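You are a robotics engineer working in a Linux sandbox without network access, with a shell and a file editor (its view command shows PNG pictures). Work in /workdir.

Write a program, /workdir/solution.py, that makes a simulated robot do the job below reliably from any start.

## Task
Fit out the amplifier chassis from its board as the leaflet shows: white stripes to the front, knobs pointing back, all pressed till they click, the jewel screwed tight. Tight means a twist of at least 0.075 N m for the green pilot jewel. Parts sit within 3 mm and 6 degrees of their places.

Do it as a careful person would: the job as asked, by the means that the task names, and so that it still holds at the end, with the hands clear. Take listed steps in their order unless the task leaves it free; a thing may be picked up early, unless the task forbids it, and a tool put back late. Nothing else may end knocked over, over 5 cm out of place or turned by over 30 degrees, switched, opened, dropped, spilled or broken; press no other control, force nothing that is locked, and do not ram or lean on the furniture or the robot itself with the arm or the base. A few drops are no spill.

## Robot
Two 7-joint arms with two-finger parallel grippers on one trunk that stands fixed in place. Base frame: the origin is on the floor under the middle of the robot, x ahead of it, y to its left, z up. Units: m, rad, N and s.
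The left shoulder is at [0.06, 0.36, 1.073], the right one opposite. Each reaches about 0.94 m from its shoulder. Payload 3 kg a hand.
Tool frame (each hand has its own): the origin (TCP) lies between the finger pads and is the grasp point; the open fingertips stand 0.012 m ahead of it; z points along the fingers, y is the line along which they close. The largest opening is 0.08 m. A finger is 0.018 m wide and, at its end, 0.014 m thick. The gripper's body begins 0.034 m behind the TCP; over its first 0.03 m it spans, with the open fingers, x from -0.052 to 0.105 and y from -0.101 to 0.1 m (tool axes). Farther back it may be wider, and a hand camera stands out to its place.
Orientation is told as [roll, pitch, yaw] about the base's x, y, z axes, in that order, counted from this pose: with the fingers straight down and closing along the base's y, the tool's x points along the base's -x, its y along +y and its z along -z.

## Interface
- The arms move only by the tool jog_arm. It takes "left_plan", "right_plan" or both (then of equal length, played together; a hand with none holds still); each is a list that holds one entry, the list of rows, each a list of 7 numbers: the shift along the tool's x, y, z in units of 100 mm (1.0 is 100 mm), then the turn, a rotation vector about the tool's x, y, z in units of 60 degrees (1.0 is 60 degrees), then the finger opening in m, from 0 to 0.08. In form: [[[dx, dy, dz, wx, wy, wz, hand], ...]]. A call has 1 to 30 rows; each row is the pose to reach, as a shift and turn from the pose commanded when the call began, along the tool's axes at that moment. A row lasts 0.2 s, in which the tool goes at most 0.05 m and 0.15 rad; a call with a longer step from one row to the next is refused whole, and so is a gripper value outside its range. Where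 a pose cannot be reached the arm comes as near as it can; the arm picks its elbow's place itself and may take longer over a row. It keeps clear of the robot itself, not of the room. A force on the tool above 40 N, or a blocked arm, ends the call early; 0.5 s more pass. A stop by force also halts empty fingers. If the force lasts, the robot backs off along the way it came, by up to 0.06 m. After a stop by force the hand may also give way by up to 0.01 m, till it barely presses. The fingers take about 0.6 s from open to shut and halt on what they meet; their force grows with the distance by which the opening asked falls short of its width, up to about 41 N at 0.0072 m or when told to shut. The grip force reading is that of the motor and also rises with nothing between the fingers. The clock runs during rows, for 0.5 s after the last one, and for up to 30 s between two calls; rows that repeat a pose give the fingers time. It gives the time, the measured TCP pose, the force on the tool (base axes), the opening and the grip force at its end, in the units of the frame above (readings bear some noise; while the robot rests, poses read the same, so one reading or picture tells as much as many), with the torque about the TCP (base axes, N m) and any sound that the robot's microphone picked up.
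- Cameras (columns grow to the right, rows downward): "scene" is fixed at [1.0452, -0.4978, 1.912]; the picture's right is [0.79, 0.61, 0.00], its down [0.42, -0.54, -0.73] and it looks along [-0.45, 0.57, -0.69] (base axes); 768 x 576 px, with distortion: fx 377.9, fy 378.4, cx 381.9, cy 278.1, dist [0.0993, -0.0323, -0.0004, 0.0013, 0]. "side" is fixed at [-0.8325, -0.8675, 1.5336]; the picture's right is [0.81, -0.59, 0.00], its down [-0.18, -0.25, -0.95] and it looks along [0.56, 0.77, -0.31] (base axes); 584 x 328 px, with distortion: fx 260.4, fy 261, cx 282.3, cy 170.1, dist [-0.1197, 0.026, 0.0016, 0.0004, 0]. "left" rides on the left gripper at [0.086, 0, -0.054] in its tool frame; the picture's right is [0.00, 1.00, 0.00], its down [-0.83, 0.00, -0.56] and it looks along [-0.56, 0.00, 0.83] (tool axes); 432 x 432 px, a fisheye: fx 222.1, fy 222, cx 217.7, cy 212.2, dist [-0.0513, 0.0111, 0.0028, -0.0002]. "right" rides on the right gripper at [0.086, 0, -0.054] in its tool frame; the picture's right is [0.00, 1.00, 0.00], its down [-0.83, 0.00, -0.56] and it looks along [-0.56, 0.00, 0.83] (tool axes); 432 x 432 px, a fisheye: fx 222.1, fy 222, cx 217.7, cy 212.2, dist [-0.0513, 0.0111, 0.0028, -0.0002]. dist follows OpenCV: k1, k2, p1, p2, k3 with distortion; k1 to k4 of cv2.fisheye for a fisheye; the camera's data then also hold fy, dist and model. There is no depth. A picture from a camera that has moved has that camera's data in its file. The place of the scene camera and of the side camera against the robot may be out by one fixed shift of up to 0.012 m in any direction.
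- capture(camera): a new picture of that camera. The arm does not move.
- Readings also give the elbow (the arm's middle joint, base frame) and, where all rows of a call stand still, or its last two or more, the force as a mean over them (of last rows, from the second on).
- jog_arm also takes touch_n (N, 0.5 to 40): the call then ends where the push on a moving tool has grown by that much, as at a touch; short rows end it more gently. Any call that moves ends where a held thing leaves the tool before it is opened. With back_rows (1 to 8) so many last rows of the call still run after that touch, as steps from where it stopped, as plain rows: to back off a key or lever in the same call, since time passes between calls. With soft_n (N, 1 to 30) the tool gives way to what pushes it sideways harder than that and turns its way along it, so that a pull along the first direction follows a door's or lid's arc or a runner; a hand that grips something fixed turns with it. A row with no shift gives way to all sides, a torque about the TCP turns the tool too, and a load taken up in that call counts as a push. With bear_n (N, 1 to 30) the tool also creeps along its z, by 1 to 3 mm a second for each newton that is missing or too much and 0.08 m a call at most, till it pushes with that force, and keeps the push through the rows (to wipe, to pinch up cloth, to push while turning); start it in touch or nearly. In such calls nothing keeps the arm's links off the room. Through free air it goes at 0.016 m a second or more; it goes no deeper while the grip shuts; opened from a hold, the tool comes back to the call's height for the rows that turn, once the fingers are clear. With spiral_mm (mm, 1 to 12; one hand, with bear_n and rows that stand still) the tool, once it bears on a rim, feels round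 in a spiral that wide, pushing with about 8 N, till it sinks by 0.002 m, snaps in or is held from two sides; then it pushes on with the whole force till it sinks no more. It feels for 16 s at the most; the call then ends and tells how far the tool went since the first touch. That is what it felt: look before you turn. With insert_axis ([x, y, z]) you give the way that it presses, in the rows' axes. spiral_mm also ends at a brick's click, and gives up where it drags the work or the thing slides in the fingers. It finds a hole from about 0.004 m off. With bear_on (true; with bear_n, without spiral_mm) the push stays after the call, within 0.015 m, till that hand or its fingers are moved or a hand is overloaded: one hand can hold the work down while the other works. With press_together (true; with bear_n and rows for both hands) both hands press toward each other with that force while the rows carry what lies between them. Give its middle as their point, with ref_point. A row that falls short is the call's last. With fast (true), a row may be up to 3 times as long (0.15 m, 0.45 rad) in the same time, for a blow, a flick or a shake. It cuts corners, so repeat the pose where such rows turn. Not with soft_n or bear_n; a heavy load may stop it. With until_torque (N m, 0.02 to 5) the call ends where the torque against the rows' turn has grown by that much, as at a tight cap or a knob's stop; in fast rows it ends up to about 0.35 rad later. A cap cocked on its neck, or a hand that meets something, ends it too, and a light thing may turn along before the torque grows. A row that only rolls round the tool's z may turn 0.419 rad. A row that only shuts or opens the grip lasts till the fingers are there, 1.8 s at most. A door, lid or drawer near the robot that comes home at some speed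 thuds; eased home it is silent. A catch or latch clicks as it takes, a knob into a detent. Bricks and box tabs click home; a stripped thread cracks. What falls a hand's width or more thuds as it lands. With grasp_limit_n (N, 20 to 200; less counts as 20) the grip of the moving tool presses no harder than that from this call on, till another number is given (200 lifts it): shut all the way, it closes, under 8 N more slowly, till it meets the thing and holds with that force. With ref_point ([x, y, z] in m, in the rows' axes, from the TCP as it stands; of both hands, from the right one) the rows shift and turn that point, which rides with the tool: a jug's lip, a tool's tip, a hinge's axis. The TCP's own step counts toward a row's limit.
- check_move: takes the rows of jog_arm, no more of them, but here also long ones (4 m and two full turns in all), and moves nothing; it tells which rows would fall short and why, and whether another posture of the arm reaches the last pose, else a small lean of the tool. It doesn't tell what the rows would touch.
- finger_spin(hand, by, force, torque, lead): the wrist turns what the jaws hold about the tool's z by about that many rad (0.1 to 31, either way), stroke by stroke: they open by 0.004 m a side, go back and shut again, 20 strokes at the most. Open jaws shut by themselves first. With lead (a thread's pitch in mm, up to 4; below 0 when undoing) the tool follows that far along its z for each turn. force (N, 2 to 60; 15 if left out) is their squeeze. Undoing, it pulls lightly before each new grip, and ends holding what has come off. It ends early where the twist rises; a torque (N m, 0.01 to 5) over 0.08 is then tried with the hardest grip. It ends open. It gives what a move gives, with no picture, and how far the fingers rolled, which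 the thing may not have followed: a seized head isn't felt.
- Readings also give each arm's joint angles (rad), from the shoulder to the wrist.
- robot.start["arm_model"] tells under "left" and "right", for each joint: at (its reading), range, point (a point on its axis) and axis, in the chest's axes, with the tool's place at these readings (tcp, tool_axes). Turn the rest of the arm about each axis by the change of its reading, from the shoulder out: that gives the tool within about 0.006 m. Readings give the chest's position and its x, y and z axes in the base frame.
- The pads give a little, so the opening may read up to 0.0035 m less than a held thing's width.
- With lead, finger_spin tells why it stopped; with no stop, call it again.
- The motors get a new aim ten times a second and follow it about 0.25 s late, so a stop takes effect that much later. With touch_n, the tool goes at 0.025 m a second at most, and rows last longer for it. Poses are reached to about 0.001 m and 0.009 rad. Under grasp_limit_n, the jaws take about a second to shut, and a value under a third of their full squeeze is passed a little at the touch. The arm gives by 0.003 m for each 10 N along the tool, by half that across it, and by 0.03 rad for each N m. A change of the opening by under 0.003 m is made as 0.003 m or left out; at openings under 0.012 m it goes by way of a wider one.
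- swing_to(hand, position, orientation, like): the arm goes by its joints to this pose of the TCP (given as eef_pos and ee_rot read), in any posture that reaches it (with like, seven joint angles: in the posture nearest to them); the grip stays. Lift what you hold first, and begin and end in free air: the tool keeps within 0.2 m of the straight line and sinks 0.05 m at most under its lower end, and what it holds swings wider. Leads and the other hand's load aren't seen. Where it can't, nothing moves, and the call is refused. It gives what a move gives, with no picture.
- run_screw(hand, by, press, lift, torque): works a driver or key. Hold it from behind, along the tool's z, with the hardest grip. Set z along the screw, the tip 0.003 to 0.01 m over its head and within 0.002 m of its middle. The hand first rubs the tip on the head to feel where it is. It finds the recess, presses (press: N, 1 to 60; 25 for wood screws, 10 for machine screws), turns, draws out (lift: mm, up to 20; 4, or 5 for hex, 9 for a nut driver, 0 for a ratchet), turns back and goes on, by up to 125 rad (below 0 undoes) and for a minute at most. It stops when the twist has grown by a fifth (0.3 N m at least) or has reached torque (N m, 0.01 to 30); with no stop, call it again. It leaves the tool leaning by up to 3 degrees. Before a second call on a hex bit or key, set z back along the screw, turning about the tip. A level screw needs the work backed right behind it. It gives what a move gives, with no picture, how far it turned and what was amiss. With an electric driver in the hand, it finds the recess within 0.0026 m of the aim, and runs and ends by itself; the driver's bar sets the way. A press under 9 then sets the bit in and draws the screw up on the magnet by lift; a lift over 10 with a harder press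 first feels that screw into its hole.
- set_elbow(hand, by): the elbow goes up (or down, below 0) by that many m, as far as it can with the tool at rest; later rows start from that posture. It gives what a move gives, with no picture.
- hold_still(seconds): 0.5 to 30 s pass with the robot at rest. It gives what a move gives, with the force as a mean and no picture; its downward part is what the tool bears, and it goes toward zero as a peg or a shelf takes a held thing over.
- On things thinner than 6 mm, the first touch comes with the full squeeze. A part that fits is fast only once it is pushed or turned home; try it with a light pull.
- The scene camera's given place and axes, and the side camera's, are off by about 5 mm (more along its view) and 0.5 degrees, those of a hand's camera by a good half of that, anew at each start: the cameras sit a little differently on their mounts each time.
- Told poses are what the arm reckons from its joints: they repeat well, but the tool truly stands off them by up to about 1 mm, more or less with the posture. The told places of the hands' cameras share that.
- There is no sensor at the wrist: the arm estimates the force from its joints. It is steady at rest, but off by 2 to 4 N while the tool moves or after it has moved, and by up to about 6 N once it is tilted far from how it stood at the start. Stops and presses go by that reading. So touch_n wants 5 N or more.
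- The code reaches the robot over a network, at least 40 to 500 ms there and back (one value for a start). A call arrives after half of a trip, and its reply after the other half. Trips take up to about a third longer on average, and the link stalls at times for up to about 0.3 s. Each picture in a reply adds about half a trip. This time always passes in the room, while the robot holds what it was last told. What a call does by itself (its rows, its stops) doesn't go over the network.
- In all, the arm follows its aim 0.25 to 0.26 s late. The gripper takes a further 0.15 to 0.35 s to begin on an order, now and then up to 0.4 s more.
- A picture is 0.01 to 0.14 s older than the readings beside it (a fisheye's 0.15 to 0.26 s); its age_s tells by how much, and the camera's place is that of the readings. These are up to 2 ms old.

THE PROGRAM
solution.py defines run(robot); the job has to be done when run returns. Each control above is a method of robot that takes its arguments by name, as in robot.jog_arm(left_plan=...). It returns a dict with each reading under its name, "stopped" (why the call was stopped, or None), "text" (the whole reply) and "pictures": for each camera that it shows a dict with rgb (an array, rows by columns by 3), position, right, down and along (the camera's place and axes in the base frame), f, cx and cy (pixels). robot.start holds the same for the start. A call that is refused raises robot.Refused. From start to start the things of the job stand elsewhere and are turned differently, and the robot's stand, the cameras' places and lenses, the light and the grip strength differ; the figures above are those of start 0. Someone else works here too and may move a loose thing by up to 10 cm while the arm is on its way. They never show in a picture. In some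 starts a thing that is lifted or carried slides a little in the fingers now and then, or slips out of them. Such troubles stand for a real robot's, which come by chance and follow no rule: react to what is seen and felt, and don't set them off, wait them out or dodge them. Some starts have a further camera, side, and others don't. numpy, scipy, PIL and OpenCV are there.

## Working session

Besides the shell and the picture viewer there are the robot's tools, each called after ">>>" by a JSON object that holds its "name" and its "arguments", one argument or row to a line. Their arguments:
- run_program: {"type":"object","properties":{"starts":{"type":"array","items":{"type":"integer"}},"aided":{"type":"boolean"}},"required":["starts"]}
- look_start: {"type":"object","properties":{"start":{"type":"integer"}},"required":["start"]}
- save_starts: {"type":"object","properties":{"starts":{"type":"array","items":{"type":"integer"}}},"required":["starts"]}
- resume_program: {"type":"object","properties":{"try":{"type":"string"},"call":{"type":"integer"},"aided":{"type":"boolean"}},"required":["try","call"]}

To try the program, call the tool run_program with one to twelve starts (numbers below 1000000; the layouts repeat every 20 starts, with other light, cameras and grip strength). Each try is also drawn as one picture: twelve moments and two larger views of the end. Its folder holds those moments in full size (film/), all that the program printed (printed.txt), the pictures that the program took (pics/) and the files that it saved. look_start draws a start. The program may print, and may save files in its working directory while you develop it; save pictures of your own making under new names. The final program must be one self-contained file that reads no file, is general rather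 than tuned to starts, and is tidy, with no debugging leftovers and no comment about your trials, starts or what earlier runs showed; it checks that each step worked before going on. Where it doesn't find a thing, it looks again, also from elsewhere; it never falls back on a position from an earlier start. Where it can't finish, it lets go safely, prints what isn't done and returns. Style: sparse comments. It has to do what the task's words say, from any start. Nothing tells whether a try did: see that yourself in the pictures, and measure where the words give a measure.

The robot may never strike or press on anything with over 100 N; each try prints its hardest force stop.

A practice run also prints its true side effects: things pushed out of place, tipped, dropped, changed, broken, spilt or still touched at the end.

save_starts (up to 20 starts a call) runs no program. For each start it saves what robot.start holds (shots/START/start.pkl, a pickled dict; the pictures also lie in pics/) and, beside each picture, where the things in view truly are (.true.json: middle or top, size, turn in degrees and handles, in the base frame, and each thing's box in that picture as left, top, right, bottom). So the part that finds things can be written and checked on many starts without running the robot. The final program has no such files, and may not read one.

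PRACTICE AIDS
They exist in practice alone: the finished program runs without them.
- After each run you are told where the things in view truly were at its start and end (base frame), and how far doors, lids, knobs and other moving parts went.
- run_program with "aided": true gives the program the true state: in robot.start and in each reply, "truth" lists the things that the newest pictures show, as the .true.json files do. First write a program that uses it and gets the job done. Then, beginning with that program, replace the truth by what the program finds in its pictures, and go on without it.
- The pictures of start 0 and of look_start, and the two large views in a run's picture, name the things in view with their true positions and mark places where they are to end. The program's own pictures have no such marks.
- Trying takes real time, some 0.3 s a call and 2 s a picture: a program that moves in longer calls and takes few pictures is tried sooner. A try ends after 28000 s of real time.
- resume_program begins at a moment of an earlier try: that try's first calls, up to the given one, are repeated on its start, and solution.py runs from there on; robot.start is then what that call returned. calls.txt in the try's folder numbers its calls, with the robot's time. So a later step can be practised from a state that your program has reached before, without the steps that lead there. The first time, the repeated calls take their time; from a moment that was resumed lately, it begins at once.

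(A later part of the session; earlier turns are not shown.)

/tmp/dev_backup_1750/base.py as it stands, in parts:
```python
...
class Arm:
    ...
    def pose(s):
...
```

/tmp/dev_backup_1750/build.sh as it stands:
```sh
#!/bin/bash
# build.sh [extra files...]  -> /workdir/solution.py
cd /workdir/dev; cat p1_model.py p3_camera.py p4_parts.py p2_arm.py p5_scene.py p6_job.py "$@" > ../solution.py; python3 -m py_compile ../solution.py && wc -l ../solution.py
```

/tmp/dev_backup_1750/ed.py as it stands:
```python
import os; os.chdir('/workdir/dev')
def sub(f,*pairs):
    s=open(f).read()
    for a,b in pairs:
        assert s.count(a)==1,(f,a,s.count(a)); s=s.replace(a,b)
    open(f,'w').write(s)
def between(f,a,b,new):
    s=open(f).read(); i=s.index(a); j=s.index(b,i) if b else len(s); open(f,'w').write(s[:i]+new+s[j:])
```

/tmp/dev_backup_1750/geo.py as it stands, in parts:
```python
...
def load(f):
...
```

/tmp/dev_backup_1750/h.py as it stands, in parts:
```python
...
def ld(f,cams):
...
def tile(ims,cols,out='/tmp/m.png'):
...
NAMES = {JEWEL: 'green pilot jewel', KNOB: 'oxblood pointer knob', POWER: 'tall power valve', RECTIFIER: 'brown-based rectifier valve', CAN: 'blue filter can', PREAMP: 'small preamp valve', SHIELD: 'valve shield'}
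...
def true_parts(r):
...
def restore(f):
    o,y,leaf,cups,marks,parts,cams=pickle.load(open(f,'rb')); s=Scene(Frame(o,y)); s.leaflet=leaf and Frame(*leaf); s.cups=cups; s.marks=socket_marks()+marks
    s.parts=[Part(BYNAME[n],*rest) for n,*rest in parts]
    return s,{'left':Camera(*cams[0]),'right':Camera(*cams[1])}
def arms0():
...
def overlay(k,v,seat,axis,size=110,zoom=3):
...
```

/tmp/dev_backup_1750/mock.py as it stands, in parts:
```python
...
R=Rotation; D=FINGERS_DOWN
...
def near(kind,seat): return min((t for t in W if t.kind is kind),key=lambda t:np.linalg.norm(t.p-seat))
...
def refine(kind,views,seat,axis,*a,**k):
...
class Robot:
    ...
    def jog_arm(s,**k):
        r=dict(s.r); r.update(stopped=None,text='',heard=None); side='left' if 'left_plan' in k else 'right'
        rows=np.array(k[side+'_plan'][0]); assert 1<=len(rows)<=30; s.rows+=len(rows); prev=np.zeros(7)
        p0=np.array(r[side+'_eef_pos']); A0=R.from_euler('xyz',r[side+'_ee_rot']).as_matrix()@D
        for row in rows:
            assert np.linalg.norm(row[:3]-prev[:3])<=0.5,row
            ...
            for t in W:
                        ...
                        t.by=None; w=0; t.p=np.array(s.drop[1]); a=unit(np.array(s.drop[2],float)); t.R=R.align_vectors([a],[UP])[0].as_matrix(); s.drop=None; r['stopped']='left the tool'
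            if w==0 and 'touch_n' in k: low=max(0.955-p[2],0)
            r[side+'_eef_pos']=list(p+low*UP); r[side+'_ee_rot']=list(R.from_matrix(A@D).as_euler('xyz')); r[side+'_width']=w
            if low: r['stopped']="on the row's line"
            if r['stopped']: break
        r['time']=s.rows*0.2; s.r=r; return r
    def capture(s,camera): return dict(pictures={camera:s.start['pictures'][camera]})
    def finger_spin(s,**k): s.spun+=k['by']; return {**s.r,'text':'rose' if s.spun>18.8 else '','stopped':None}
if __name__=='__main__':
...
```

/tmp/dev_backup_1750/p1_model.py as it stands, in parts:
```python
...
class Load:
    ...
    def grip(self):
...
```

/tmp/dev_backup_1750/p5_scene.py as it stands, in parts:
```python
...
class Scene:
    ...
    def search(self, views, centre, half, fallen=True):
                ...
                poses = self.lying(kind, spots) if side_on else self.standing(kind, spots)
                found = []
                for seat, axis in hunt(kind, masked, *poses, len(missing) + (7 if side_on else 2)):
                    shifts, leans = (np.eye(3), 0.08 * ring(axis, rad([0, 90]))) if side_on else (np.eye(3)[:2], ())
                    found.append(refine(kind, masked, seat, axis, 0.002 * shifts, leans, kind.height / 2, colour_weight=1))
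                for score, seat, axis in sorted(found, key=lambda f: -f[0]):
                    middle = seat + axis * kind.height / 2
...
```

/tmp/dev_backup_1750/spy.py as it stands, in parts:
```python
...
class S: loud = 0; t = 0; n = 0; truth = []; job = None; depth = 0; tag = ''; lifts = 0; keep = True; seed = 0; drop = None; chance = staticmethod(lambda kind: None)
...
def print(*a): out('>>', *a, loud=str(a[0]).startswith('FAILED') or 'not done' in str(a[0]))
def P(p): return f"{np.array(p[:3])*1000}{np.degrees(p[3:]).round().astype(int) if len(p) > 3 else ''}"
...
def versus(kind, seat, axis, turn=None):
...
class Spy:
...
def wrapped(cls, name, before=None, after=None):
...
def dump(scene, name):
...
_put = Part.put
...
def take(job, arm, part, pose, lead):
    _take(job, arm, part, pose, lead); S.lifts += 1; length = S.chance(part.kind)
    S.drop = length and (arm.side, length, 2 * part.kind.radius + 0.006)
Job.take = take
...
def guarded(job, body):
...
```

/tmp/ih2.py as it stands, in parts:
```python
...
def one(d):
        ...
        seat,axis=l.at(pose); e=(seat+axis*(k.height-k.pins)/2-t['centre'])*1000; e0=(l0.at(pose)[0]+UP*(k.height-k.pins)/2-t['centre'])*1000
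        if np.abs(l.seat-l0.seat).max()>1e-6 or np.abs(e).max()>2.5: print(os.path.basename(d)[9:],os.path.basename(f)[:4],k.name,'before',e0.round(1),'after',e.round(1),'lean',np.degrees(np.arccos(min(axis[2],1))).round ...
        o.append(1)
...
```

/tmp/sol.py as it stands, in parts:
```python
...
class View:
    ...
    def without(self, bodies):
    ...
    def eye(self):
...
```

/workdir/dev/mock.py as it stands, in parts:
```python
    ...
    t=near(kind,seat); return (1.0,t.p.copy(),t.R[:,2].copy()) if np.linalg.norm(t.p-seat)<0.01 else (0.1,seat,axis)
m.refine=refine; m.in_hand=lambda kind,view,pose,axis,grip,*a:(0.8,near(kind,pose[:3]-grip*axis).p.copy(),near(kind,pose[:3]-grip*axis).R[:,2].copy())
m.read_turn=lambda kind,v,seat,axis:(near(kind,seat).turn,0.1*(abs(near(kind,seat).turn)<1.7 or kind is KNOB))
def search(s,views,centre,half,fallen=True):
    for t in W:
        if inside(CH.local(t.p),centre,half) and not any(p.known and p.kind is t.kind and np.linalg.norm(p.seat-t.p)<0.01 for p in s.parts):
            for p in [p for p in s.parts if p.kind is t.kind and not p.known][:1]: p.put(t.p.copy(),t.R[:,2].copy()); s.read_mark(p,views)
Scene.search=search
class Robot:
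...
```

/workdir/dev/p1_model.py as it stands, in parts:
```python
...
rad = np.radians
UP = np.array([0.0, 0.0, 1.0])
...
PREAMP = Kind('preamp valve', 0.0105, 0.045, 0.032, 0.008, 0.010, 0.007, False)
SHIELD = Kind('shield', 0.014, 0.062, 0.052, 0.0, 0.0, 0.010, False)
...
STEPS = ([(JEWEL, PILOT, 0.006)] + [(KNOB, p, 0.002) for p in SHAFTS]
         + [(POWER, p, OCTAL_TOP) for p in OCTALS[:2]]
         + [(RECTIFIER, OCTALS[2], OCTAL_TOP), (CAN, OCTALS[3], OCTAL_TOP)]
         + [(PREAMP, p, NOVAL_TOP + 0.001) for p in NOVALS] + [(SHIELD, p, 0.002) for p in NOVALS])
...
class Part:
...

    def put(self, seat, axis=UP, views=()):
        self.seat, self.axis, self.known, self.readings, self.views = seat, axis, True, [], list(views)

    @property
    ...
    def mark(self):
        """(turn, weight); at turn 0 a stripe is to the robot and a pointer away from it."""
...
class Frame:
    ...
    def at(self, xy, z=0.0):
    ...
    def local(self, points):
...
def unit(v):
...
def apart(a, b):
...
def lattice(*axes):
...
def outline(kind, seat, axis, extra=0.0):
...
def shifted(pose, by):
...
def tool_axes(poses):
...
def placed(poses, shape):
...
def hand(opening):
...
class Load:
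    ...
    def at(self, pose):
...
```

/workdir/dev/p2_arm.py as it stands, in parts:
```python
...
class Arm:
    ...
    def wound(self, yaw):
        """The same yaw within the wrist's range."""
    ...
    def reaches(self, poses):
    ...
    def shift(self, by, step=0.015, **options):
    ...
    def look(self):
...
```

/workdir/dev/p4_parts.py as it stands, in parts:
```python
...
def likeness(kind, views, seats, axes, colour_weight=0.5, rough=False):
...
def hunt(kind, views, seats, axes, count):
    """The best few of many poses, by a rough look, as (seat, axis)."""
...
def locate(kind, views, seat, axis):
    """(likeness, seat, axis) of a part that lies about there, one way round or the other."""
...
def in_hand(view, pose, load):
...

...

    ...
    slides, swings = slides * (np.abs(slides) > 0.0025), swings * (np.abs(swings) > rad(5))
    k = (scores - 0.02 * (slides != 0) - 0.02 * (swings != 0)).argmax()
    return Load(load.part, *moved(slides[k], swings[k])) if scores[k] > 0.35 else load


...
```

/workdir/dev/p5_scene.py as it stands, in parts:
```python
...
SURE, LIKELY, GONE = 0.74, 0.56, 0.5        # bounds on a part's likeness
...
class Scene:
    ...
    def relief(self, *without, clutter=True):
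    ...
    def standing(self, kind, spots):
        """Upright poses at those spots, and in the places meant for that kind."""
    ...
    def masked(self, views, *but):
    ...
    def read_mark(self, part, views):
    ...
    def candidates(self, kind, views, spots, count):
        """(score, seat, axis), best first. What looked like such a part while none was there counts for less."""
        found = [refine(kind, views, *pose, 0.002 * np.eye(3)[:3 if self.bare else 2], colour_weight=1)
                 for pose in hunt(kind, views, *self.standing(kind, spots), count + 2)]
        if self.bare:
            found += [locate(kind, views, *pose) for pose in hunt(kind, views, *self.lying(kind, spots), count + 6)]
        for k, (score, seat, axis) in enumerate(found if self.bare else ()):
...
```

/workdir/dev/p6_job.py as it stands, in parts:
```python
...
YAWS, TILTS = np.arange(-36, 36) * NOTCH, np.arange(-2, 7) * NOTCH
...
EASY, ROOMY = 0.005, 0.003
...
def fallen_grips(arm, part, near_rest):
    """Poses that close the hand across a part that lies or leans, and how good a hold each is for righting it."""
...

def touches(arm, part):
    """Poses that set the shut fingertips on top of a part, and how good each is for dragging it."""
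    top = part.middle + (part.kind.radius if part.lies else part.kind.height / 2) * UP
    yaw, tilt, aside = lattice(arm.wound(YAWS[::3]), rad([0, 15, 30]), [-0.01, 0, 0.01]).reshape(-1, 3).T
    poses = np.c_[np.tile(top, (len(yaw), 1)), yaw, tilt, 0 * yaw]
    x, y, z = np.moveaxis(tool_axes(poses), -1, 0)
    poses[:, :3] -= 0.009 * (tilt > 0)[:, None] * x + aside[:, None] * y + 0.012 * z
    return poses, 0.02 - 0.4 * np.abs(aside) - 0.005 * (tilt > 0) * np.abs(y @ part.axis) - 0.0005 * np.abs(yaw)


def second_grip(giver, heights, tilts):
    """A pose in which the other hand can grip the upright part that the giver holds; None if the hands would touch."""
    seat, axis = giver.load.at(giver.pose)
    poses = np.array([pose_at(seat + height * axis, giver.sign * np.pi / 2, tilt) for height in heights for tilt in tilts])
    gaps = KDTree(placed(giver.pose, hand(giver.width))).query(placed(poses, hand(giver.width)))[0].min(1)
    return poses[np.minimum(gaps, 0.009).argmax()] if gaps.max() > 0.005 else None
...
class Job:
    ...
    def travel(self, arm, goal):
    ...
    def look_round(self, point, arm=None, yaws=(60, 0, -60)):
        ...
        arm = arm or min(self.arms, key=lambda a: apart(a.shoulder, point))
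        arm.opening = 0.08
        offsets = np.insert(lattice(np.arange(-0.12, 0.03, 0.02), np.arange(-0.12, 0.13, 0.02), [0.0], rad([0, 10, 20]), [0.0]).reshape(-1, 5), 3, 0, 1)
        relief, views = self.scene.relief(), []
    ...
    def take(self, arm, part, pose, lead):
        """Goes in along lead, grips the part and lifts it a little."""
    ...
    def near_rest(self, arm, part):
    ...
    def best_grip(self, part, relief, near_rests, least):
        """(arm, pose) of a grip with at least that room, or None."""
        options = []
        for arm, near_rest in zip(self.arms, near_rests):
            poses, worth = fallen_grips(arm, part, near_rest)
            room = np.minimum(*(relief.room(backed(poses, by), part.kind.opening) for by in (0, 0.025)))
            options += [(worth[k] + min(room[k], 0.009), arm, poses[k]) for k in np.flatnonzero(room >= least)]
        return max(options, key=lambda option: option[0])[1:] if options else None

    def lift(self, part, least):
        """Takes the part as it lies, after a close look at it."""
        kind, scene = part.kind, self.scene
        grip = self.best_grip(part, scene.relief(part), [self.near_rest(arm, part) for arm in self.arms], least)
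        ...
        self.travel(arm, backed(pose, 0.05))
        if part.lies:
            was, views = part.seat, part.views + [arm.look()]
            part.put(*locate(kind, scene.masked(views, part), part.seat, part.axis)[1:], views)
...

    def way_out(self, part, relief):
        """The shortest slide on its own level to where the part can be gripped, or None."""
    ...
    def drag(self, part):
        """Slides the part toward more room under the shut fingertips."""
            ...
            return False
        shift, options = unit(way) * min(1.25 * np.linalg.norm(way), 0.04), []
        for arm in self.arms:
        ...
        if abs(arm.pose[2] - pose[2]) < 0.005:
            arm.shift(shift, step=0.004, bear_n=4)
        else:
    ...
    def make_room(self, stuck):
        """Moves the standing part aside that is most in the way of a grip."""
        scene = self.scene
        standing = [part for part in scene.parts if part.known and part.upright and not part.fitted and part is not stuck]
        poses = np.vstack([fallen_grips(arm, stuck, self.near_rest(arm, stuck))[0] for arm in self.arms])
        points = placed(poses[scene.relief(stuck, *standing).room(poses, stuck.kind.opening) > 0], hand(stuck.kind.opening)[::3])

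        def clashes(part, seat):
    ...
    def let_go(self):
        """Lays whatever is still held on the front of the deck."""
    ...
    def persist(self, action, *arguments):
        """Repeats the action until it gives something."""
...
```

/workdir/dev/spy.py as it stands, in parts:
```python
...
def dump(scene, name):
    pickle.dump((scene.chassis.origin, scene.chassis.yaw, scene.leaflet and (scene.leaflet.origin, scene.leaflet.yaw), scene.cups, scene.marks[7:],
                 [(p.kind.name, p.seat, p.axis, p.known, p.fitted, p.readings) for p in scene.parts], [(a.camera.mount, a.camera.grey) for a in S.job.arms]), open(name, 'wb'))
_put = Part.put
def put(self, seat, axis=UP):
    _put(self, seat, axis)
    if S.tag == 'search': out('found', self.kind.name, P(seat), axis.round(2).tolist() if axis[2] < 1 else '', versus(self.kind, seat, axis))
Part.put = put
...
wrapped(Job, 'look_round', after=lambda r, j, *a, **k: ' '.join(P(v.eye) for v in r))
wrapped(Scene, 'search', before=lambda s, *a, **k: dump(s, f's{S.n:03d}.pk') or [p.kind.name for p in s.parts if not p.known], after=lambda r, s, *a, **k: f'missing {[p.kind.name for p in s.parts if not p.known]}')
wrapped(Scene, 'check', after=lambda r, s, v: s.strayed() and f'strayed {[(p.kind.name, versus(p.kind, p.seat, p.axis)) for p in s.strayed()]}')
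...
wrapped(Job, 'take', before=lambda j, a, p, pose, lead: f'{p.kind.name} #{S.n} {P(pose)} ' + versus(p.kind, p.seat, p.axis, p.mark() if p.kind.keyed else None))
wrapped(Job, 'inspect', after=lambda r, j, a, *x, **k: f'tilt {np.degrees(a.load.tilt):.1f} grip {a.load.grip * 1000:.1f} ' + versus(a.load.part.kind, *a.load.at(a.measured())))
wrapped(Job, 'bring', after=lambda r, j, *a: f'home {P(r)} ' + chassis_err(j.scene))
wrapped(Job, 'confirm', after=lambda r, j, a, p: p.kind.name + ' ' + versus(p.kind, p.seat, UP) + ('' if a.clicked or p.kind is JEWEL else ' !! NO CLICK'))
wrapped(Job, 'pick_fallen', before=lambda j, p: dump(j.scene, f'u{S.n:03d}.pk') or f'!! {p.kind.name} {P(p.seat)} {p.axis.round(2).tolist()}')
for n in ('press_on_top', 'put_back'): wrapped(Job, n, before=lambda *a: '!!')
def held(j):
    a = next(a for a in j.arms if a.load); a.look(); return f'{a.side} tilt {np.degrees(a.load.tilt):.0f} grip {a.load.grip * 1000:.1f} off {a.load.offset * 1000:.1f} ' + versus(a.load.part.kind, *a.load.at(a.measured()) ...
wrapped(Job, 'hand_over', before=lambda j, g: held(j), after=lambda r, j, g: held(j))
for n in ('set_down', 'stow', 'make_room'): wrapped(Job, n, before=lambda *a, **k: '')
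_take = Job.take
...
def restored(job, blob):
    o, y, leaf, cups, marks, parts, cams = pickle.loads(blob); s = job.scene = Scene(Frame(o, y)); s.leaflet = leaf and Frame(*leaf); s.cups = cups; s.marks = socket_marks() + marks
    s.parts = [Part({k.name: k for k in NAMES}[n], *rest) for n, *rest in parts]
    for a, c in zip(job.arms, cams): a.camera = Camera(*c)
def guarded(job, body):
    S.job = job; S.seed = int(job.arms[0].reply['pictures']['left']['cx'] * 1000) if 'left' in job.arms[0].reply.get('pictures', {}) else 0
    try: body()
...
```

```bash
cd /workdir/dev; cat > /tmp/e11.py <<'E'
import sys; sys.path.insert(0,'/workdir/dev')
from ed import *
between('p6_job.py', "        if part.lies:\n            was, views", "    def way_out(", '''        if part.lies and len(part.views) < 4:
            views = part.views + [arm.look()]
            score, seat, axis = locate(kind, scene.masked(views, part), part.seat, part.axis)
            part.put(seat, axis, views)
            part.known = score > GONE
        else:
            self.take(arm, part, pose, 0.035 * tool_axes(pose)[:, 2])
        return True

''')
sub('p6_job.py', ('"""Takes the part as it lies, after a close look at it."""', '"""Takes the part as it lies; the first approach is for a close look."""'))
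between('p5_scene.py', "        found = [refine(kind, views, *pose", "        if self.bare:\n", '''        found = []
        for spot, _ in hunt(kind, views, *self.standing(kind, spots), count + 2):
            score, seat, _ = refine(kind, views, spot, UP, 0.002 * np.eye(3)[:3 if self.bare else 2], colour_weight=1)
            found.append((score, np.r_[seat[:2], spot[2]] if abs(seat[2] - spot[2]) < 0.0025 else seat, UP))
''')
sub('spy.py',
 ("def put(self, seat, axis=UP):\n    _put(self, seat, axis)\n    if S.tag == 'search':", "def put(self, seat, axis=UP, views=()):\n    _put(self, seat, axis, views)\n    if S.tag in ('search', 'lift'):"),
 ("f'tilt {np.degrees(a.load.tilt):.1f} grip {a.load.grip * 1000:.1f} '", "f'tilt {np.degrees(a.load.tilt):.1f} grip {-a.load.seat @ a.load.axis * 1000:.1f} '"),
 ("grip {a.load.grip * 1000:.1f} off", "grip {-a.load.seat @ a.load.axis * 1000:.1f} off"),
 ("wrapped(Job, 'pick_fallen', before=lambda j, p: dump(j.scene, f'u{S.n:03d}.pk') or f'!! {p.kind.name} {P(p.seat)} {p.axis.round(2).tolist()}')",
  "for n in ('lift', 'drag', 'make_room'): wrapped(Job, n, before=lambda j, p, **k: dump(j.scene, f'u{S.n:03d}.pk') or f'!! {p.kind.name} {P(p.seat)} {p.axis.round(2).tolist()} {k}', after=lambda r, *a, **k: not r and 'no')\nwrapped(Job, 'way_out', after=lambda r, *a: 'none' if r is None else P(r))"),
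 ("for n in ('set_down', 'stow', 'make_room')", "for n in ('set_down', 'stow')"),
 ("p.kind.name + ' ' + versus(p.kind, p.seat, UP) + ", "p.kind.name + ' ' + versus(p.kind, p.seat, UP, p.mark() if p.kind.keyed else None) + "),
 ("after=lambda r, s, *a, **k: f'missing {[p.kind.name for p in s.parts if not p.known]}')", "after=lambda r, s, *a, **k: f'missing {[p.kind.name for p in s.parts if not p.known]} doubtful {[(round(x, 2), P(s.chassis.at(c))) for x, c in r]}')"),
 ("[(p.kind.name, p.seat, p.axis, p.known, p.fitted, p.readings) for p in scene.parts]", "[(p.kind.name, p.seat, p.axis, p.known, p.fitted, p.readings) for p in scene.parts]"),
 ("s.parts = [Part({k.name: k for k in NAMES}[n], *rest) for n, *rest in parts]", "s.parts = [Part({k.name: k for k in NAMES}[n], *rest[:4], 0, rest[4]) for n, *rest in parts]"),
 ("S.seed = int(job.arms[0].reply['pictures']['left']['cx'] * 1000) if 'left' in job.arms[0].reply.get('pictures', {}) else 0", "S.seed = sum(int(p['rgb'].sum()) for p in job.arms[0].reply.get('pictures', {}).values())"),
)
sub('h.py', ("s.parts=[Part(BYNAME[n],*rest) for n,*rest in parts]", "s.parts=[Part(BYNAME[n],*rest[:4],0,rest[4]) for n,*rest in parts]"))
sub('mock.py', ("m.in_hand=lambda kind,view,pose,axis,grip,*a:(0.8,near(kind,pose[:3]-grip*axis).p.copy(),near(kind,pose[:3]-grip*axis).R[:,2].copy())",
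   "m.in_hand=lambda view,pose,load:load; m.locate=lambda kind,views,seat,axis:refine(kind,views,seat,axis)"),
   ("def search(s,views,centre,half,fallen=True):", "def search(s,views,centre,half,least=0):"),
   ("p.put(t.p.copy(),t.R[:,2].copy()); s.read_mark(p,views)\n", "p.put(t.p.copy(),t.R[:,2].copy(),views); s.read_mark(p,views)\n    return []\n"))
E
python3 /tmp/e11.py && ./build.sh && time python3 mock.py | tail -30; python3 - <<'E'
import sys; sys.path.insert(0,'/workdir/dev')
from h import *
print(placed(np.zeros((0,6)),hand(0.03)).shape)
E
```

```text
1679 ../solution.py
fitted the jewel
   snap knob 0.0 1.0
fitted the knob
   snap knob 0.0 1.0
fitted the knob
   snap power valve -0.0 1.0
fitted the power valve
   snap power valve -0.0 1.0
fitted the power valve
   snap rectifier -0.0 1.0
fitted the rectifier
   snap filter can 0.0 1.0
fitted the filter can
   snap preamp valve -10.0 1.0
fitted the preamp valve
   snap preamp valve 0.0 1.0
fitted the preamp valve
   snap preamp valve 35.0 1.0
fitted the preamp valve
   snap shield -15.0 1.0
fitted the shield
   snap shield 75.0 1.0
fitted the shield
   snap shield 30.0 1.0
fitted the shield
1711 rows 12 clicked
(0, 1226, 3)
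real	0m20.934s
user	0m18.380s
sys	0m0.955s
```

```bash
cd /workdir/dev; python3 /tmp/ih2.py; cat > /tmp/se.py <<'E'
import sys; sys.path.insert(0,'/workdir/dev')
from h import *
from multiprocessing import Pool
def one(f):
    d=os.path.dirname(f); n=int(f[-6:-3]); s,cams=restore(f)
    views=[ld(f'{d}/v{k:03d}.pkl',cams) for k in range(n-2,n+1)]
    truth0=ld(f'{d}/v014.pkl',cams).r['truth']+ld(f'{d}/v011.pkl',cams).r['truth']
    bodies=[outline(k,seat,UP) for k,seat,_,_ in true_parts({'truth':truth0})]
    s.bare=[ld(f'{d}/v{k:03d}.pkl',cams).without(bodies) for k in range(3,15)]
    truth=[t for v in views for t in v.r['truth']]
    centre=s.chassis.local(np.mean([v.p for v in views],0))[:2]+[0.03,0]
    miss=[p for p in s.parts if not p.known]; t0=time.time()
    dbt=s.search(views,centre,(0.12,0.12)); o=f'{os.path.basename(d)[9:]}/{n} {time.time()-t0:.0f}s '
    for p in miss:
        if p.known:
            mid=p.seat+p.axis*(p.kind.height-p.kind.pins)/2
            e=min([mid-t['centre'] for t in truth if t['name']==NAMES[p.kind]],key=np.linalg.norm,default=np.ones(3))
            o+=f"{p.kind.name} {'L' if p.lies else 'S'} {(e*1000).round()} "
        else: o+=f'{p.kind.name} MISSING '
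    return o+' '.join(f'{x:.2f}@{(s.chassis.at(c)[:2]*1000).round()}' for x,c in dbt)
if __name__=='__main__':
    fs=[]
    for d in sorted(glob.glob('/workdir/runs/027*')):
        L=[f for f in sorted(glob.glob(d+'/s*.pk')) if int(f[-6:-3])>14]; seen={}
        for f in L:
            key=tuple(sorted(p.kind.name for p in restore(f)[0].parts if not p.known)); seen[key]=seen.get(key,0)+1
            if key and seen[key]<=1: fs.append(f)
    print('\n'.join(Pool(2).map(one,fs,1)))
E
time python3 /tmp/se.py
```

```text
12 v047 preamp valve before [0.  0.2 0.5] after [ 0.   0.2 -8.5] lean 0.0 true 0 0.3s
25 v120 filter can before [-3.  -0.3  1.6] after [-3.  -0.3  1.6] lean 0.0 true 2 0.3s
26 v018 jewel before [0.  0.5 2.8] after [ 0.   0.5 -0.2] lean 0.0 true 0 0.0s
26 v028 knob before [ 0.8 -0.3  3.1] after [ 0.8 -0.3  3.1] lean 0.0 true 1 0.0s
29 v053 preamp valve before [-0.9 -0.8  3.6] after [-0.9 -0.8  3.6] lean 0.0 true 0 0.2s
30 v106 shield before [ 0.   0.6 10.6] after [0.  0.6 0.6] lean 0.0 true 0 0.3s
193
20/26 4s knob S [ 1. -1. -0.] 
20/44 9s power valve L [ 1.  0. -2.] 
20/54 6s preamp valve S [0. 0. 2.] 
21/26 4s knob S [-0. -0. -1.] 
21/41 9s power valve L [ 0. -1. -2.] 
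21/51 7s preamp valve S [-0.  0.  2.] 
22/26 4s knob S [-1. -0.  0.] 
22/41 9s power valve L [-1. -1. -1.] 
22/51 6s preamp valve S [-0. -1. -1.] 
23/26 3s knob L [-1.  0.  1.] 
23/41 8s power valve L [ 1. -0. -1.] 
23/51 6s preamp valve L [ 2. -1.  0.] 
24/26 3s knob S [-1. -0.  0.] 
24/85 13s knob S [ 1. -1.  0.] rectifier L [-1.  0. -1.] 
24/95 6s preamp valve S [ 1. -1.  3.] 
25/29 4s knob S [-1. -1. -0.] 
25/77 7s power valve S [-1.  0. -1.] 
25/104 8s rectifier S [-1.  0. -1.] 
25/111 8s filter can S [-0. -1. -0.] 
25/152 8s shield L [ 0. -0. -1.] 
26/26 4s knob S [ 1. -1.  0.] 
26/41 8s power valve L [ 1.  0. -1.] 
26/51 6s preamp valve L [ 1. -6. -1.] 
27/26 4s knob S [ 0. -0. -0.] 
27/41 9s power valve L [ 2. -1. -4.] 
27/51 6s preamp valve S [-0. -1. -1.] 
28/26 4s knob S [0. 0. 1.] 
28/41 9s rectifier L [ 0. -0.  2.] 
28/61 9s filter can L [-2. -0.  2.] 
28/125 8s shield L [ 1. -1. -1.] 
29/26 4s knob S [ 1. -0.  1.] 
29/41 9s power valve L [ 1. -2.  1.] 
29/51 6s preamp valve S [-0.  1.  3.] 
30/23 4s knob S [0. 1. 1.] 
30/30 9s power valve L [ 1.  1. -1.] 
30/65 9s filter can L [-1.  0. -0.] 
30/77 12s knob S [0. 1. 1.] filter can S [0. 1. 1.] 
30/104 8s shield L [-1. -0. -0.] 
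31/26 4s knob S [ 0. -0. -0.] 
31/49 8s power valve L [ 1.  1. -2.] 
31/59 6s preamp valve S [-0. -0.  2.] 
real	2m21.511s
user	4m37.152s
sys	0m1.160s
```

```bash
cd /workdir/dev; sed -i "s/f'{t0:.1f}s')/f'{t0:.1f}s',flush=True)/" /tmp/ih2.py; python3 /tmp/ih2.py | sort; cat > /tmp/ih3.py <<'E'
import sys; sys.path.insert(0,'/workdir/dev')
from h import *
ims=[]
for d,n,k in (('019_start12',47,PREAMP),('027_start22',68,SHIELD),('027_start30',106,SHIELD),('027_start29',53,PREAMP)):
    d='/workdir/runs/'+d; s,cams=restore(d+'/end.pk'); v=ld(f'{d}/v{n:03d}.pkl',cams); pose=v.pose
    sl=np.arange(-20,15)/1000
    sc=np.max([likeness(k,[v],pose[:3]+np.outer(sl-k.grip,UP)+v.R@[dx,dy,0],np.tile(UP,(len(sl),1)),0.3) for dx in(-.001,0,.001) for dy in(-.0004,.0004)],0)
    print(k.name,(sc*100).round().astype(int).tolist())
    ims+=[overlay(k,v,pose[:3]+(z-k.grip)*UP,UP) for z in (0,-0.009 if k is PREAMP else -0.012)]
tile(ims,4)
E
python3 /tmp/ih3.py
```

```text
12 v047 preamp valve before [0.  0.2 0.5] after [ 0.   0.2 -8.5] lean 0.0 true 0 0.3s
193
22 v068 shield before [ 0.  -0.5 11.8] after [ 0.  -0.5 -0.2] lean 0.0 true 0 0.3s
25 v120 filter can before [-3.  -0.3  1.6] after [-3.  -0.3  1.6] lean 0.0 true 2 0.4s
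26 v018 jewel before [0.  0.5 2.8] after [ 0.   0.5 -0.2] lean 0.0 true 0 0.0s
26 v028 knob before [ 0.8 -0.3  3.1] after [ 0.8 -0.3  3.1] lean 0.0 true 1 0.0s
28 v066 filter can before [-3.3  0.   6.4] after [0.9 0.  1.7] lean 8.0 true 6 0.3s
29 v053 preamp valve before [-0.9 -0.8  3.6] after [-0.9 -0.8  3.6] lean 0.0 true 0 0.2s
30 v106 shield before [ 0.   0.6 10.6] after [0.  0.6 0.6] lean 0.0 true 0 0.3s
31 v036 knob before [-0.1  0.1  2.8] after [-0.1  0.1  2.8] lean 0.0 true 1 0.0s
preamp valve [41, 42, 43, 44, 43, 43, 46, 46, 47, 50, 53, 53, 53, 53, 52, 47, 43, 47, 46, 46, 46, 45, 44, 35, 33, 28, 27, 22, 20, 22, 23, 19, 18, 19, 14]
shield [39, 41, 43, 46, 46, 46, 52, 61, 64, 63, 60, 54, 47, 46, 46, 45, 42, 40, 41, 42, 42, 40, 37, 39, 40, 40, 37, 35, 32, 33, 34, 33, 29, 30, 29]
shield [32, 35, 37, 36, 37, 39, 39, 38, 45, 54, 56, 52, 47, 42, 41, 40, 36, 32, 34, 36, 34, 34, 34, 33, 31, 32, 31, 31, 31, 29, 25, 28, 29, 28, 27]
preamp valve [45, 45, 44, 42, 43, 44, 45, 43, 45, 46, 46, 42, 42, 34, 37, 46, 54, 62, 62, 58, 53, 43, 39, 37, 36, 31, 28, 24, 24, 27, 24, 23, 19, 18, 15]
```

View /tmp/m.png

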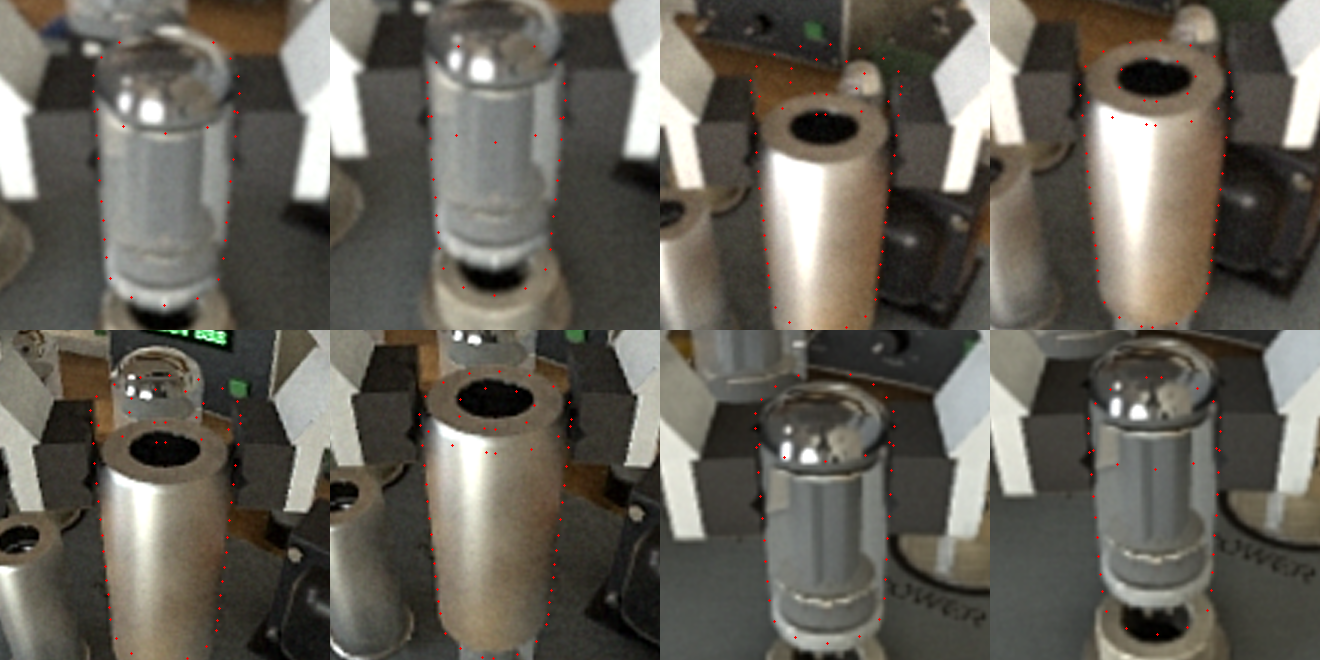

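```bash
cd /workdir/dev; python3 - <<'E'
from ed import *
sub('p4_parts.py', ("k = (scores - 0.02 * (slides != 0) - 0.02 * (swings != 0)).argmax()", "k = (scores - (slides != 0) * (0.02 + 7 * np.abs(slides)) - 0.03 * (swings != 0)).argmax()"))
E
python3 /tmp/ih2.py | sort
cat > drops.py <<'E'


CHANCE, MOST = 0.3, 4
def run(robot):
    job = Job(Spy(robot))
    def body():
        rng = np.random.default_rng(S.seed); left = [MOST]
        def chance(kind):
            if left[0] and S.tag == 'pick' and rng.random() < CHANCE:
                left[0] -= 1; return rng.uniform(0.04, 0.30)
        S.chance = chance
        job.persist(job.survey)
        for kind, place, height in STEPS:
            try: job.persist(job.advance, kind, np.array([*place, height])); print('fitted', kind.name)
            except Trouble as t:
                print('FAILED', t); job.stops = 0; job.let_go()
        job.persist(job.stand_clear)
    guarded(job, body)
E
python3 - <<'E'
from ed import *
sub('spy.py', ("for n in ('set_down', 'stow')", "wrapped(Job, 'pick')\nfor n in ('set_down', 'stow')"),
 ("S.drop = length and (arm.side, length, 2 * part.kind.radius + 0.006)", "S.drop = length and (arm.side, length, 2 * part.kind.radius + 0.006)"))
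E
./build.sh spy.py drops.py; for a in "" "(2,[0.70,0.255,0.906],[1,0,0])" "(5,[0.80,0.247,0.911],[-1,0,0])" "(11,[0.79,-0.1425,0.9055],[-1,0,0])"; do :; done
./build.sh spy.py; (python3 mock.py "(5,[0.80,0.247,0.911],[-1,0,0])" | tail -4; grep -a -E "!!|way_out|>>" /tmp/mock/log.txt | cut -c1-170 | head -24)
```

```text
193
22 v068 shield before [ 0.  -0.5 11.8] after [ 0.  -0.5 -0.2] lean 0.0 true 0 0.3s
25 v120 filter can before [-3.  -0.3  1.6] after [-3.  -0.3  1.6] lean 0.0 true 2 0.4s
26 v018 jewel before [0.  0.5 2.8] after [0.  0.5 2.8] lean 0.0 true 0 0.0s
26 v028 knob before [ 0.8 -0.3  3.1] after [ 0.8 -0.3  3.1] lean 0.0 true 1 0.0s
28 v066 filter can before [-3.3  0.   6.4] after [0.9 0.  1.7] lean 8.0 true 6 0.4s
29 v053 preamp valve before [-0.9 -0.8  3.6] after [-0.9 -0.8  3.6] lean 0.0 true 0 0.3s
30 v106 shield before [ 0.   0.6 10.6] after [0.  0.6 0.6] lean 0.0 true 0 0.4s
31 v036 knob before [-0.1  0.1  2.8] after [-0.1  0.1  2.8] lean 0.0 true 1 0.0s
1808 ../solution.py
1790 ../solution.py
173.6 >> there is no way to move the power valve; not done: power valve, rectifier, filter can, preamp valve, preamp val
  71.0 >> fitted the jewel
  82.2 >>    snap knob 0.0 1.0
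  92.8 >> fitted the knob
 105.6 >>    snap knob 0.0 1.0
 120.8 >> fitted the knob
 129.4 >> the power valve slipped out of the fingers; trying again
 163.2 >>    snap power valve -0.0 1.0
 173.6 >> fitted the power valve
 173.6 lift !! power valve [800. 247. 911.] [-1.0, -0.0, 0.0] {'least': 0.003}
 173.6 drag !! power valve [800. 247. 911.] [-1.0, -0.0, 0.0] {}
 173.6   way_out #46 (3s) [-75.  -0.   0.]
 173.6 lift !! power valve [800. 247. 911.] [-1.0, -0.0, 0.0] {'least': 0.0015}
 173.6 make_room !! power valve [800. 247. 911.] [-1.0, -0.0, 0.0] {}
 173.6 >> there is no way to move the power valve; not done: power valve, rectifier, filter can, preamp valve, preamp valve, preamp valve, shield, shield, shield
 176.6 >> 883 rows 3 clicked
```

```bash
cd /workdir/dev; python3 - <<'E'
from ed import *
sub('p4_parts.py', ("(0.02 + 7 * np.abs(slides))", "(10 * np.abs(slides) - 0.01)"))
between('p6_job.py', "def touches(", "def second_grip(", '''def touches(arm, part):
    """Poses that set the shut fingertips on top of a part, and how good each is for dragging it."""
    kind = part.kind
    yaw, tilt, aside, along = lattice(arm.wound(YAWS[::3]), rad([0, 15, 30, 45]), [-0.01, 0, 0.01],
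                                      [0] if kind.squat else np.array([-0.3, 0, 0.25]) * kind.height).reshape(-1, 4).T
    tops = part.middle + np.outer(along, part.axis) + (kind.radius if part.lies else kind.height / 2) * UP
    poses = np.c_[tops, yaw, tilt, 0 * yaw]
    x, y, z = np.moveaxis(tool_axes(poses), -1, 0)
    poses[:, :3] -= 0.009 * (tilt > 0)[:, None] * x + aside[:, None] * y + 0.012 * z
    flaw = 0.4 * np.abs(aside) + 0.1 * np.abs(along) + 0.002 * tilt + 0.005 * (tilt > 0) * np.abs(y @ part.axis) + 0.0005 * np.abs(yaw)
    fit = arm.reaches(poses)
    return poses[fit], -flaw[fit]


''')
between('p6_job.py', "        shift, options = unit(way)", "        arm.opening = 0.0\n        self.travel(arm, shifted(pose, 0.02", '''        options = []
        for arm, length in product(self.arms, (0.02, min(1.25 * np.linalg.norm(way), 0.04))):
            poses, worth = touches(arm, part)
            room = np.min([relief.room(shifted(poses, by), 0.0) for by in np.outer([0, length / 2, length], unit(way))], 0)
            options += [(worth[k] + min(room[k], 0.006) + 0.2 * length, arm, poses[k], length)
                        for k in np.flatnonzero(room * arm.reaches(shifted(poses, length * unit(way))))]
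        if not options:
            return False
        _, arm, pose, length = max(options, key=lambda option: option[0])
''')
sub('p6_job.py', ("arm.shift(shift, step=0.004, bear_n=4)", "arm.shift(length * unit(way), step=0.004, bear_n=4)"),
 ('''        poses = np.vstack([fallen_grips(arm, stuck, self.near_rest(arm, stuck))[0] for arm in self.arms])
        points = placed(poses[scene.relief(stuck, *standing).room(poses, stuck.kind.opening) > 0], hand(stuck.kind.opening)[::3])
''', '''
        def hands(options, opening):
            poses = np.vstack([poses for poses, _ in options])
            return placed(poses[scene.relief(stuck, *standing).room(poses, opening) > 0], hand(opening)[::3])

        points = hands([fallen_grips(arm, stuck, self.near_rest(arm, stuck)) for arm in self.arms], stuck.kind.opening)
        if not len(points):
            points = hands([touches(arm, stuck) for arm in self.arms], 0.0)
'''), ("that is most in the way of a grip.", "that is most in the way of a grip, or else of a drag."))
sub('mock.py', ("            if w==0 and 'touch_n' in k: low=max(0.955-p[2],0)\n", """            if w==0 and 'touch_n' in k:
                under=[t for t in W if abs(t.R[2,2])<0.9 and apart(t.p+t.R[:,2]*t.kind.height/2,p)<0.05]
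                tip=p+A@[0.009,0,0.012]
                low=max(under[0].p[2]+under[0].kind.radius-tip[2],0) if under else max(0.955-p[2],0); s.under=under
            if w==0 and 'bear_n' in k:
                for t in s.under: t.p=t.p+0.85*(p-r[side+'_eef_pos'])
"""))
E
./build.sh spy.py; for a in "(5,[0.80,0.247,0.911],[-1,0,0])" "(5,[0.78,0.247,0.911],[1,0,0])"; do (python3 mock.py "$a" | tail -1; grep -a -E "!!|way_out|>>|hand_over" /tmp/mock/log.txt | grep -v -E "snap|fitted" | cut -c1-170 | head -24); done
```

```text
1800 ../solution.py
 129.4 >> the power valve slipped out of the fingers; trying again
 173.6 lift !! power valve [800. 247. 911.] [-1.0, -0.0, 0.0] {'least': 0.003}
 173.6 drag !! power valve [800. 247. 911.] [-1.0, -0.0, 0.0] {}
 173.6   way_out #46 (3s) [-75.  -0.   0.]
 188.4 lift !! power valve [783. 247. 911.] [-1.0, -0.0, 0.0] {'least': 0.003}
 188.4 drag !! power valve [783. 247. 911.] [-1.0, -0.0, 0.0] {}
 188.4   way_out #49 (2s) [-60.  -0.   0.]
 203.4 lift !! power valve [749. 247. 911.] [-1.0, -0.0, 0.0] {'least': 0.003}
 203.4 drag !! power valve [749. 247. 911.] [-1.0, -0.0, 0.0] {}
 203.4   way_out #52 (2s) [-30.  -0.   0.]
 218.4 lift !! power valve [717.1 247.  911. ] [-1.0, -0.0, 0.0] {'least': 0.003}
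 220.4 lift !! power valve [717.1 247.  911. ] [-1.0, -0.0, 0.0] {'least': 0.003}
 224.6 hand_over left tilt -80 grip 66.5 off 3.0 (no truth)
 239.4 hand_over #59 (1s) right tilt 90 grip 37.0 off 0.0 (no truth)
 239.4 hand_over right tilt 90 grip 37.0 off 0.0 (no truth)
 253.0 hand_over #62 (1s) left tilt 15 grip 70.0 off 0.0 (no truth)
 470.6 >> 2353 rows 12 clicked
173.6 >> there is no way to move the power valve; not done: power valve, rectifier, filter can, preamp valve, preamp val
 129.4 >> the power valve slipped out of the fingers; trying again
 173.6 lift !! power valve [780. 247. 911.] [1.0, 0.0, 0.0] {'least': 0.003}
 173.6 drag !! power valve [780. 247. 911.] [1.0, 0.0, 0.0] {}
 173.6   way_out #46 (3s) [-135.   -0.   -0.]
 173.6 lift !! power valve [780. 247. 911.] [1.0, 0.0, 0.0] {'least': 0.0015}
 173.6 make_room !! power valve [780. 247. 911.] [1.0, 0.0, 0.0] {}
 173.6 >> there is no way to move the power valve; not done: power valve, rectifier, filter can, preamp valve, preamp valve, preamp valve, shield, shield, shield
 176.6 >> 883 rows 3 clicked/workdir/solution.py:751: UserWarning: Gimbal lock detected. Setting third angle to zero since it is not possible to uniquely determine all angles.
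  return getattr(self.robot, control)(**arguments)
```

```bash
cd /workdir/dev; cat > /tmp/d1.py <<'E'
import sys; sys.path.insert(0,'/workdir/dev')
from h import *
s,cams=restore(sorted(glob.glob('/tmp/mock/u0*.pk'),key=os.path.getmtime)[-1])
j=Job.__new__(Job); j.arms=arms0(); j.scene=s
p=next(p for p in s.parts if p.known and p.lies); print(p.seat,p.axis,[(q.kind.name,q.seat[:2]) for q in s.parts if q.known and not q.fitted and q.seat[1]>0])
standing=[q for q in s.parts if q.known and q.upright and not q.fitted]
for arm in j.arms:
    for name,(poses,w),op in (('grip',fallen_grips(arm,p,j.near_rest(arm,p)),p.kind.opening),('touch',touches(arm,p),0.0)):
        r0=s.relief(p,*standing).room(poses,op); r1=s.relief(p).room(poses,op)
        print(arm.side,name,len(poses),(r0>0).sum(),(r1>0).sum())
        for k in np.flatnonzero(r0)[:12]: print('   ',(poses[k,:3]*1000).round(),np.degrees(poses[k,3:]).round(),r0[k],r1[k])
E
python3 /tmp/d1.py
```

```text
[0.78 0.25 0.91] [1. 0. 0.] [('power valve', array([0.78, 0.25])), ('rectifier', array([0.75, 0.29])), ('filter can', array([0.75, 0.36]))]
left grip 1708 0 0
left touch 353 0 0
right grip 0 0 0
right touch 0 0 0
```

```bash
cd /workdir/dev; cat > /tmp/d2.py <<'E'
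import sys; sys.path.insert(0,'/workdir/dev')
from h import *
s,cams=restore(sorted(glob.glob('/tmp/mock/u0*.pk'),key=os.path.getmtime)[-1])
j=Job.__new__(Job); j.arms=arms0(); j.scene=s; arm=j.arms[0]
p=next(p for p in s.parts if p.known and p.lies); kind=p.kind
standing=[q for q in s.parts if q.known and q.upright and not q.fitted]
for x0 in (0.798,0.824):
  yaw,tilt,aside=lattice(arm.wound(YAWS),rad(np.arange(-20,66,5)),[-0.01,0,0.01]).reshape(-1,3).T
  poses=np.c_[np.tile([x0,0.247,0.927],(len(yaw),1)),yaw,tilt,0*yaw]
  x,y,z=np.moveaxis(tool_axes(poses),-1,0)
  poses[:,:3]-=0.009*np.sign(tilt.round(3))[:,None]*x+aside[:,None]*y+0.012*z
  r0=s.relief(p,*standing).room(poses,0.0); r1=s.relief(p).room(poses,0.0); re=arm.reaches(poses)
  print(x0,[(int(round(np.degrees(yaw[k]))),int(round(np.degrees(tilt[k]))),int(aside[k]*1000),float(r0[k]*1000),float(r1[k]*1000),int(re[k])) for k in np.flatnonzero(r0)][:60])
E
python3 /tmp/d2.py; for d in /workdir/runs/027*; do grep -a -B1 "no room to take" $d/log.txt | grep -a pick_fallen | sed 's/  */ /g' | cut -c1-120; done
```

```text
0.798 [(-55, 35, -10, 1.5, 0.0, 1), (-50, 35, -10, 1.5, 0.0, 0), (-45, 35, -10, 1.5, 0.0, 0), (-45, 40, -10, 3.0, 0.0, 0), (-45, 45, -10, 1.5, 0.0, 0), (-40, 35, -10, 3.0, 0.0, 0), (-40, 40, -10, 3.0, 0.0, 0), (-40, 45, -10, 1.5, 0.0, 0), (-35, 35, -10, 3.0, 0.0, 0), (-35, 40, -10, 3.0, 0.0, 0), (-35, 45, -10, 1.5, 0.0, 0), (-30, 35, -10, 1.5, 0.0, 0), (-30, 40, -10, 1.5, 0.0, 0), (-30, 45, -10, 1.5, 0.0, 0)]
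0.824 [(-55, 40, -10, 3.0, 0.0, 0)]
```

```bash
cd /workdir/dev; cat > /tmp/d3.py <<'E'
import sys; sys.path.insert(0,'/workdir/dev')
from h import *
from multiprocessing import Pool
class Done(Exception): pass
def remedy(s,p):
    j=Job.__new__(Job); j.arms=arms0(); j.scene=s
    def travel(arm,pose): raise Done(f'{arm.side} {(pose[:3]*1000).round()} {np.degrees(pose[3:]).round()}')
    def carry(part,leg): raise Done(f'{part.kind.name} to {(leg.rest*1000).round()}')
    j.travel=travel; j.carry=carry
    for name,r in (('lift',partial(j.lift,least=ROOMY)),('drag',j.drag),('tight',partial(j.lift,least=0.0015)),('room',j.make_room)):
        try: r(p)
        except Done as e: return f'{name} {e}'
    return f'NONE way {j.way_out(p,s.relief(p))}'
def one(f):
    s,_=restore(f); p=next((p for p in s.parts if p.known and not p.upright),None)
    return f'{f[-10:-8]}/{f[-6:-3]} {p.kind.name} mid {(p.middle*1000).round()} {p.axis.round(1)} -> {remedy(s,p)}'
if __name__=='__main__':
    fs=[]
    for d in sorted(glob.glob('/workdir/runs/027*')):
        seen=[]
        for f in sorted(glob.glob(d+'/u*.pk')):
            s,_=restore(f); p=next((p for p in s.parts if p.known and not p.upright),None)
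            if p and p.kind.name not in seen: seen.append(p.kind.name); fs.append(f)
    print('\n'.join(Pool(2).map(one,fs,1)))
E
python3 /tmp/d3.py
```

```text
20/044 power valve mid [745. 248. 909.] [-1.  0.  0.] -> NONE way None
21/041 power valve mid [728. 255. 910.] [-1.   0.2  0.1] -> drag left [706. 259. 959.] [0. 0. 0.]
22/041 power valve mid [741. 255. 911.] [-1.  -0.2  0. ] -> NONE way None
23/041 power valve mid [727. 262. 910.] [-1.   0.2  0. ] -> drag left [705. 266. 959.] [0. 0. 0.]
24/085 rectifier mid [704. 262. 910.] [-0.9 -0.4  0. ] -> drag left [704. 262. 958.] [15.  0.  0.]
25/115 filter can mid [730. 256. 940.] [-0.3 -0.7  0.6] -> lift left [719. 284. 980.] [ 85. -30. -18.]
25/152 shield mid [ 780. -241.  908.] [0.8 0.6 0.1] -> lift right [ 793. -238.  962.] [34.  0.  5.]
26/041 power valve mid [721. 258. 910.] [-1. -0. -0.] -> drag left [699. 258. 958.] [0. 0. 0.]
27/041 power valve mid [731. 255. 907.] [-1. -0. -0.] -> drag left [709. 255. 955.] [-150.    0.    0.]
28/041 rectifier mid [692. 283. 912.] [-1. -0. -0.] -> lift left [692. 292. 967.] [ 0.  0. -9.]
28/061 filter can mid [739. 258. 941.] [-0.1 -0.8  0.6] -> lift left [718. 270. 995.] [-82.  20.  19.]
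28/128 shield mid [ 784. -258.  908.] [ 0.7 -0.7 -0. ] -> lift right [ 796. -276.  967.] [-42.   0.   6.]
29/041 power valve mid [739. 255. 912.] [-1. -0.  0.] -> drag left [722. 256. 962.] [15. 15.  0.]
30/038 power valve mid [692. 275. 910.] [-0.9  0.3 -0. ] -> lift left [663. 288. 965.] [-19.  10.  -3.]
30/065 filter can mid [690. 309. 911.] [-1.  -0.3 -0. ] -> lift left [690. 314. 964.] [17.  0. -5.]
30/115 shield mid [ 722. -162.  909.] [ 0.7  0.7 -0. ] -> drag right [ 722. -162.  955.] [15.  0.  0.]
31/049 power valve mid [733. 259. 909.] [-1. -0. -0.] -> drag left [711. 259. 957.] [15.  0.  0.]
```

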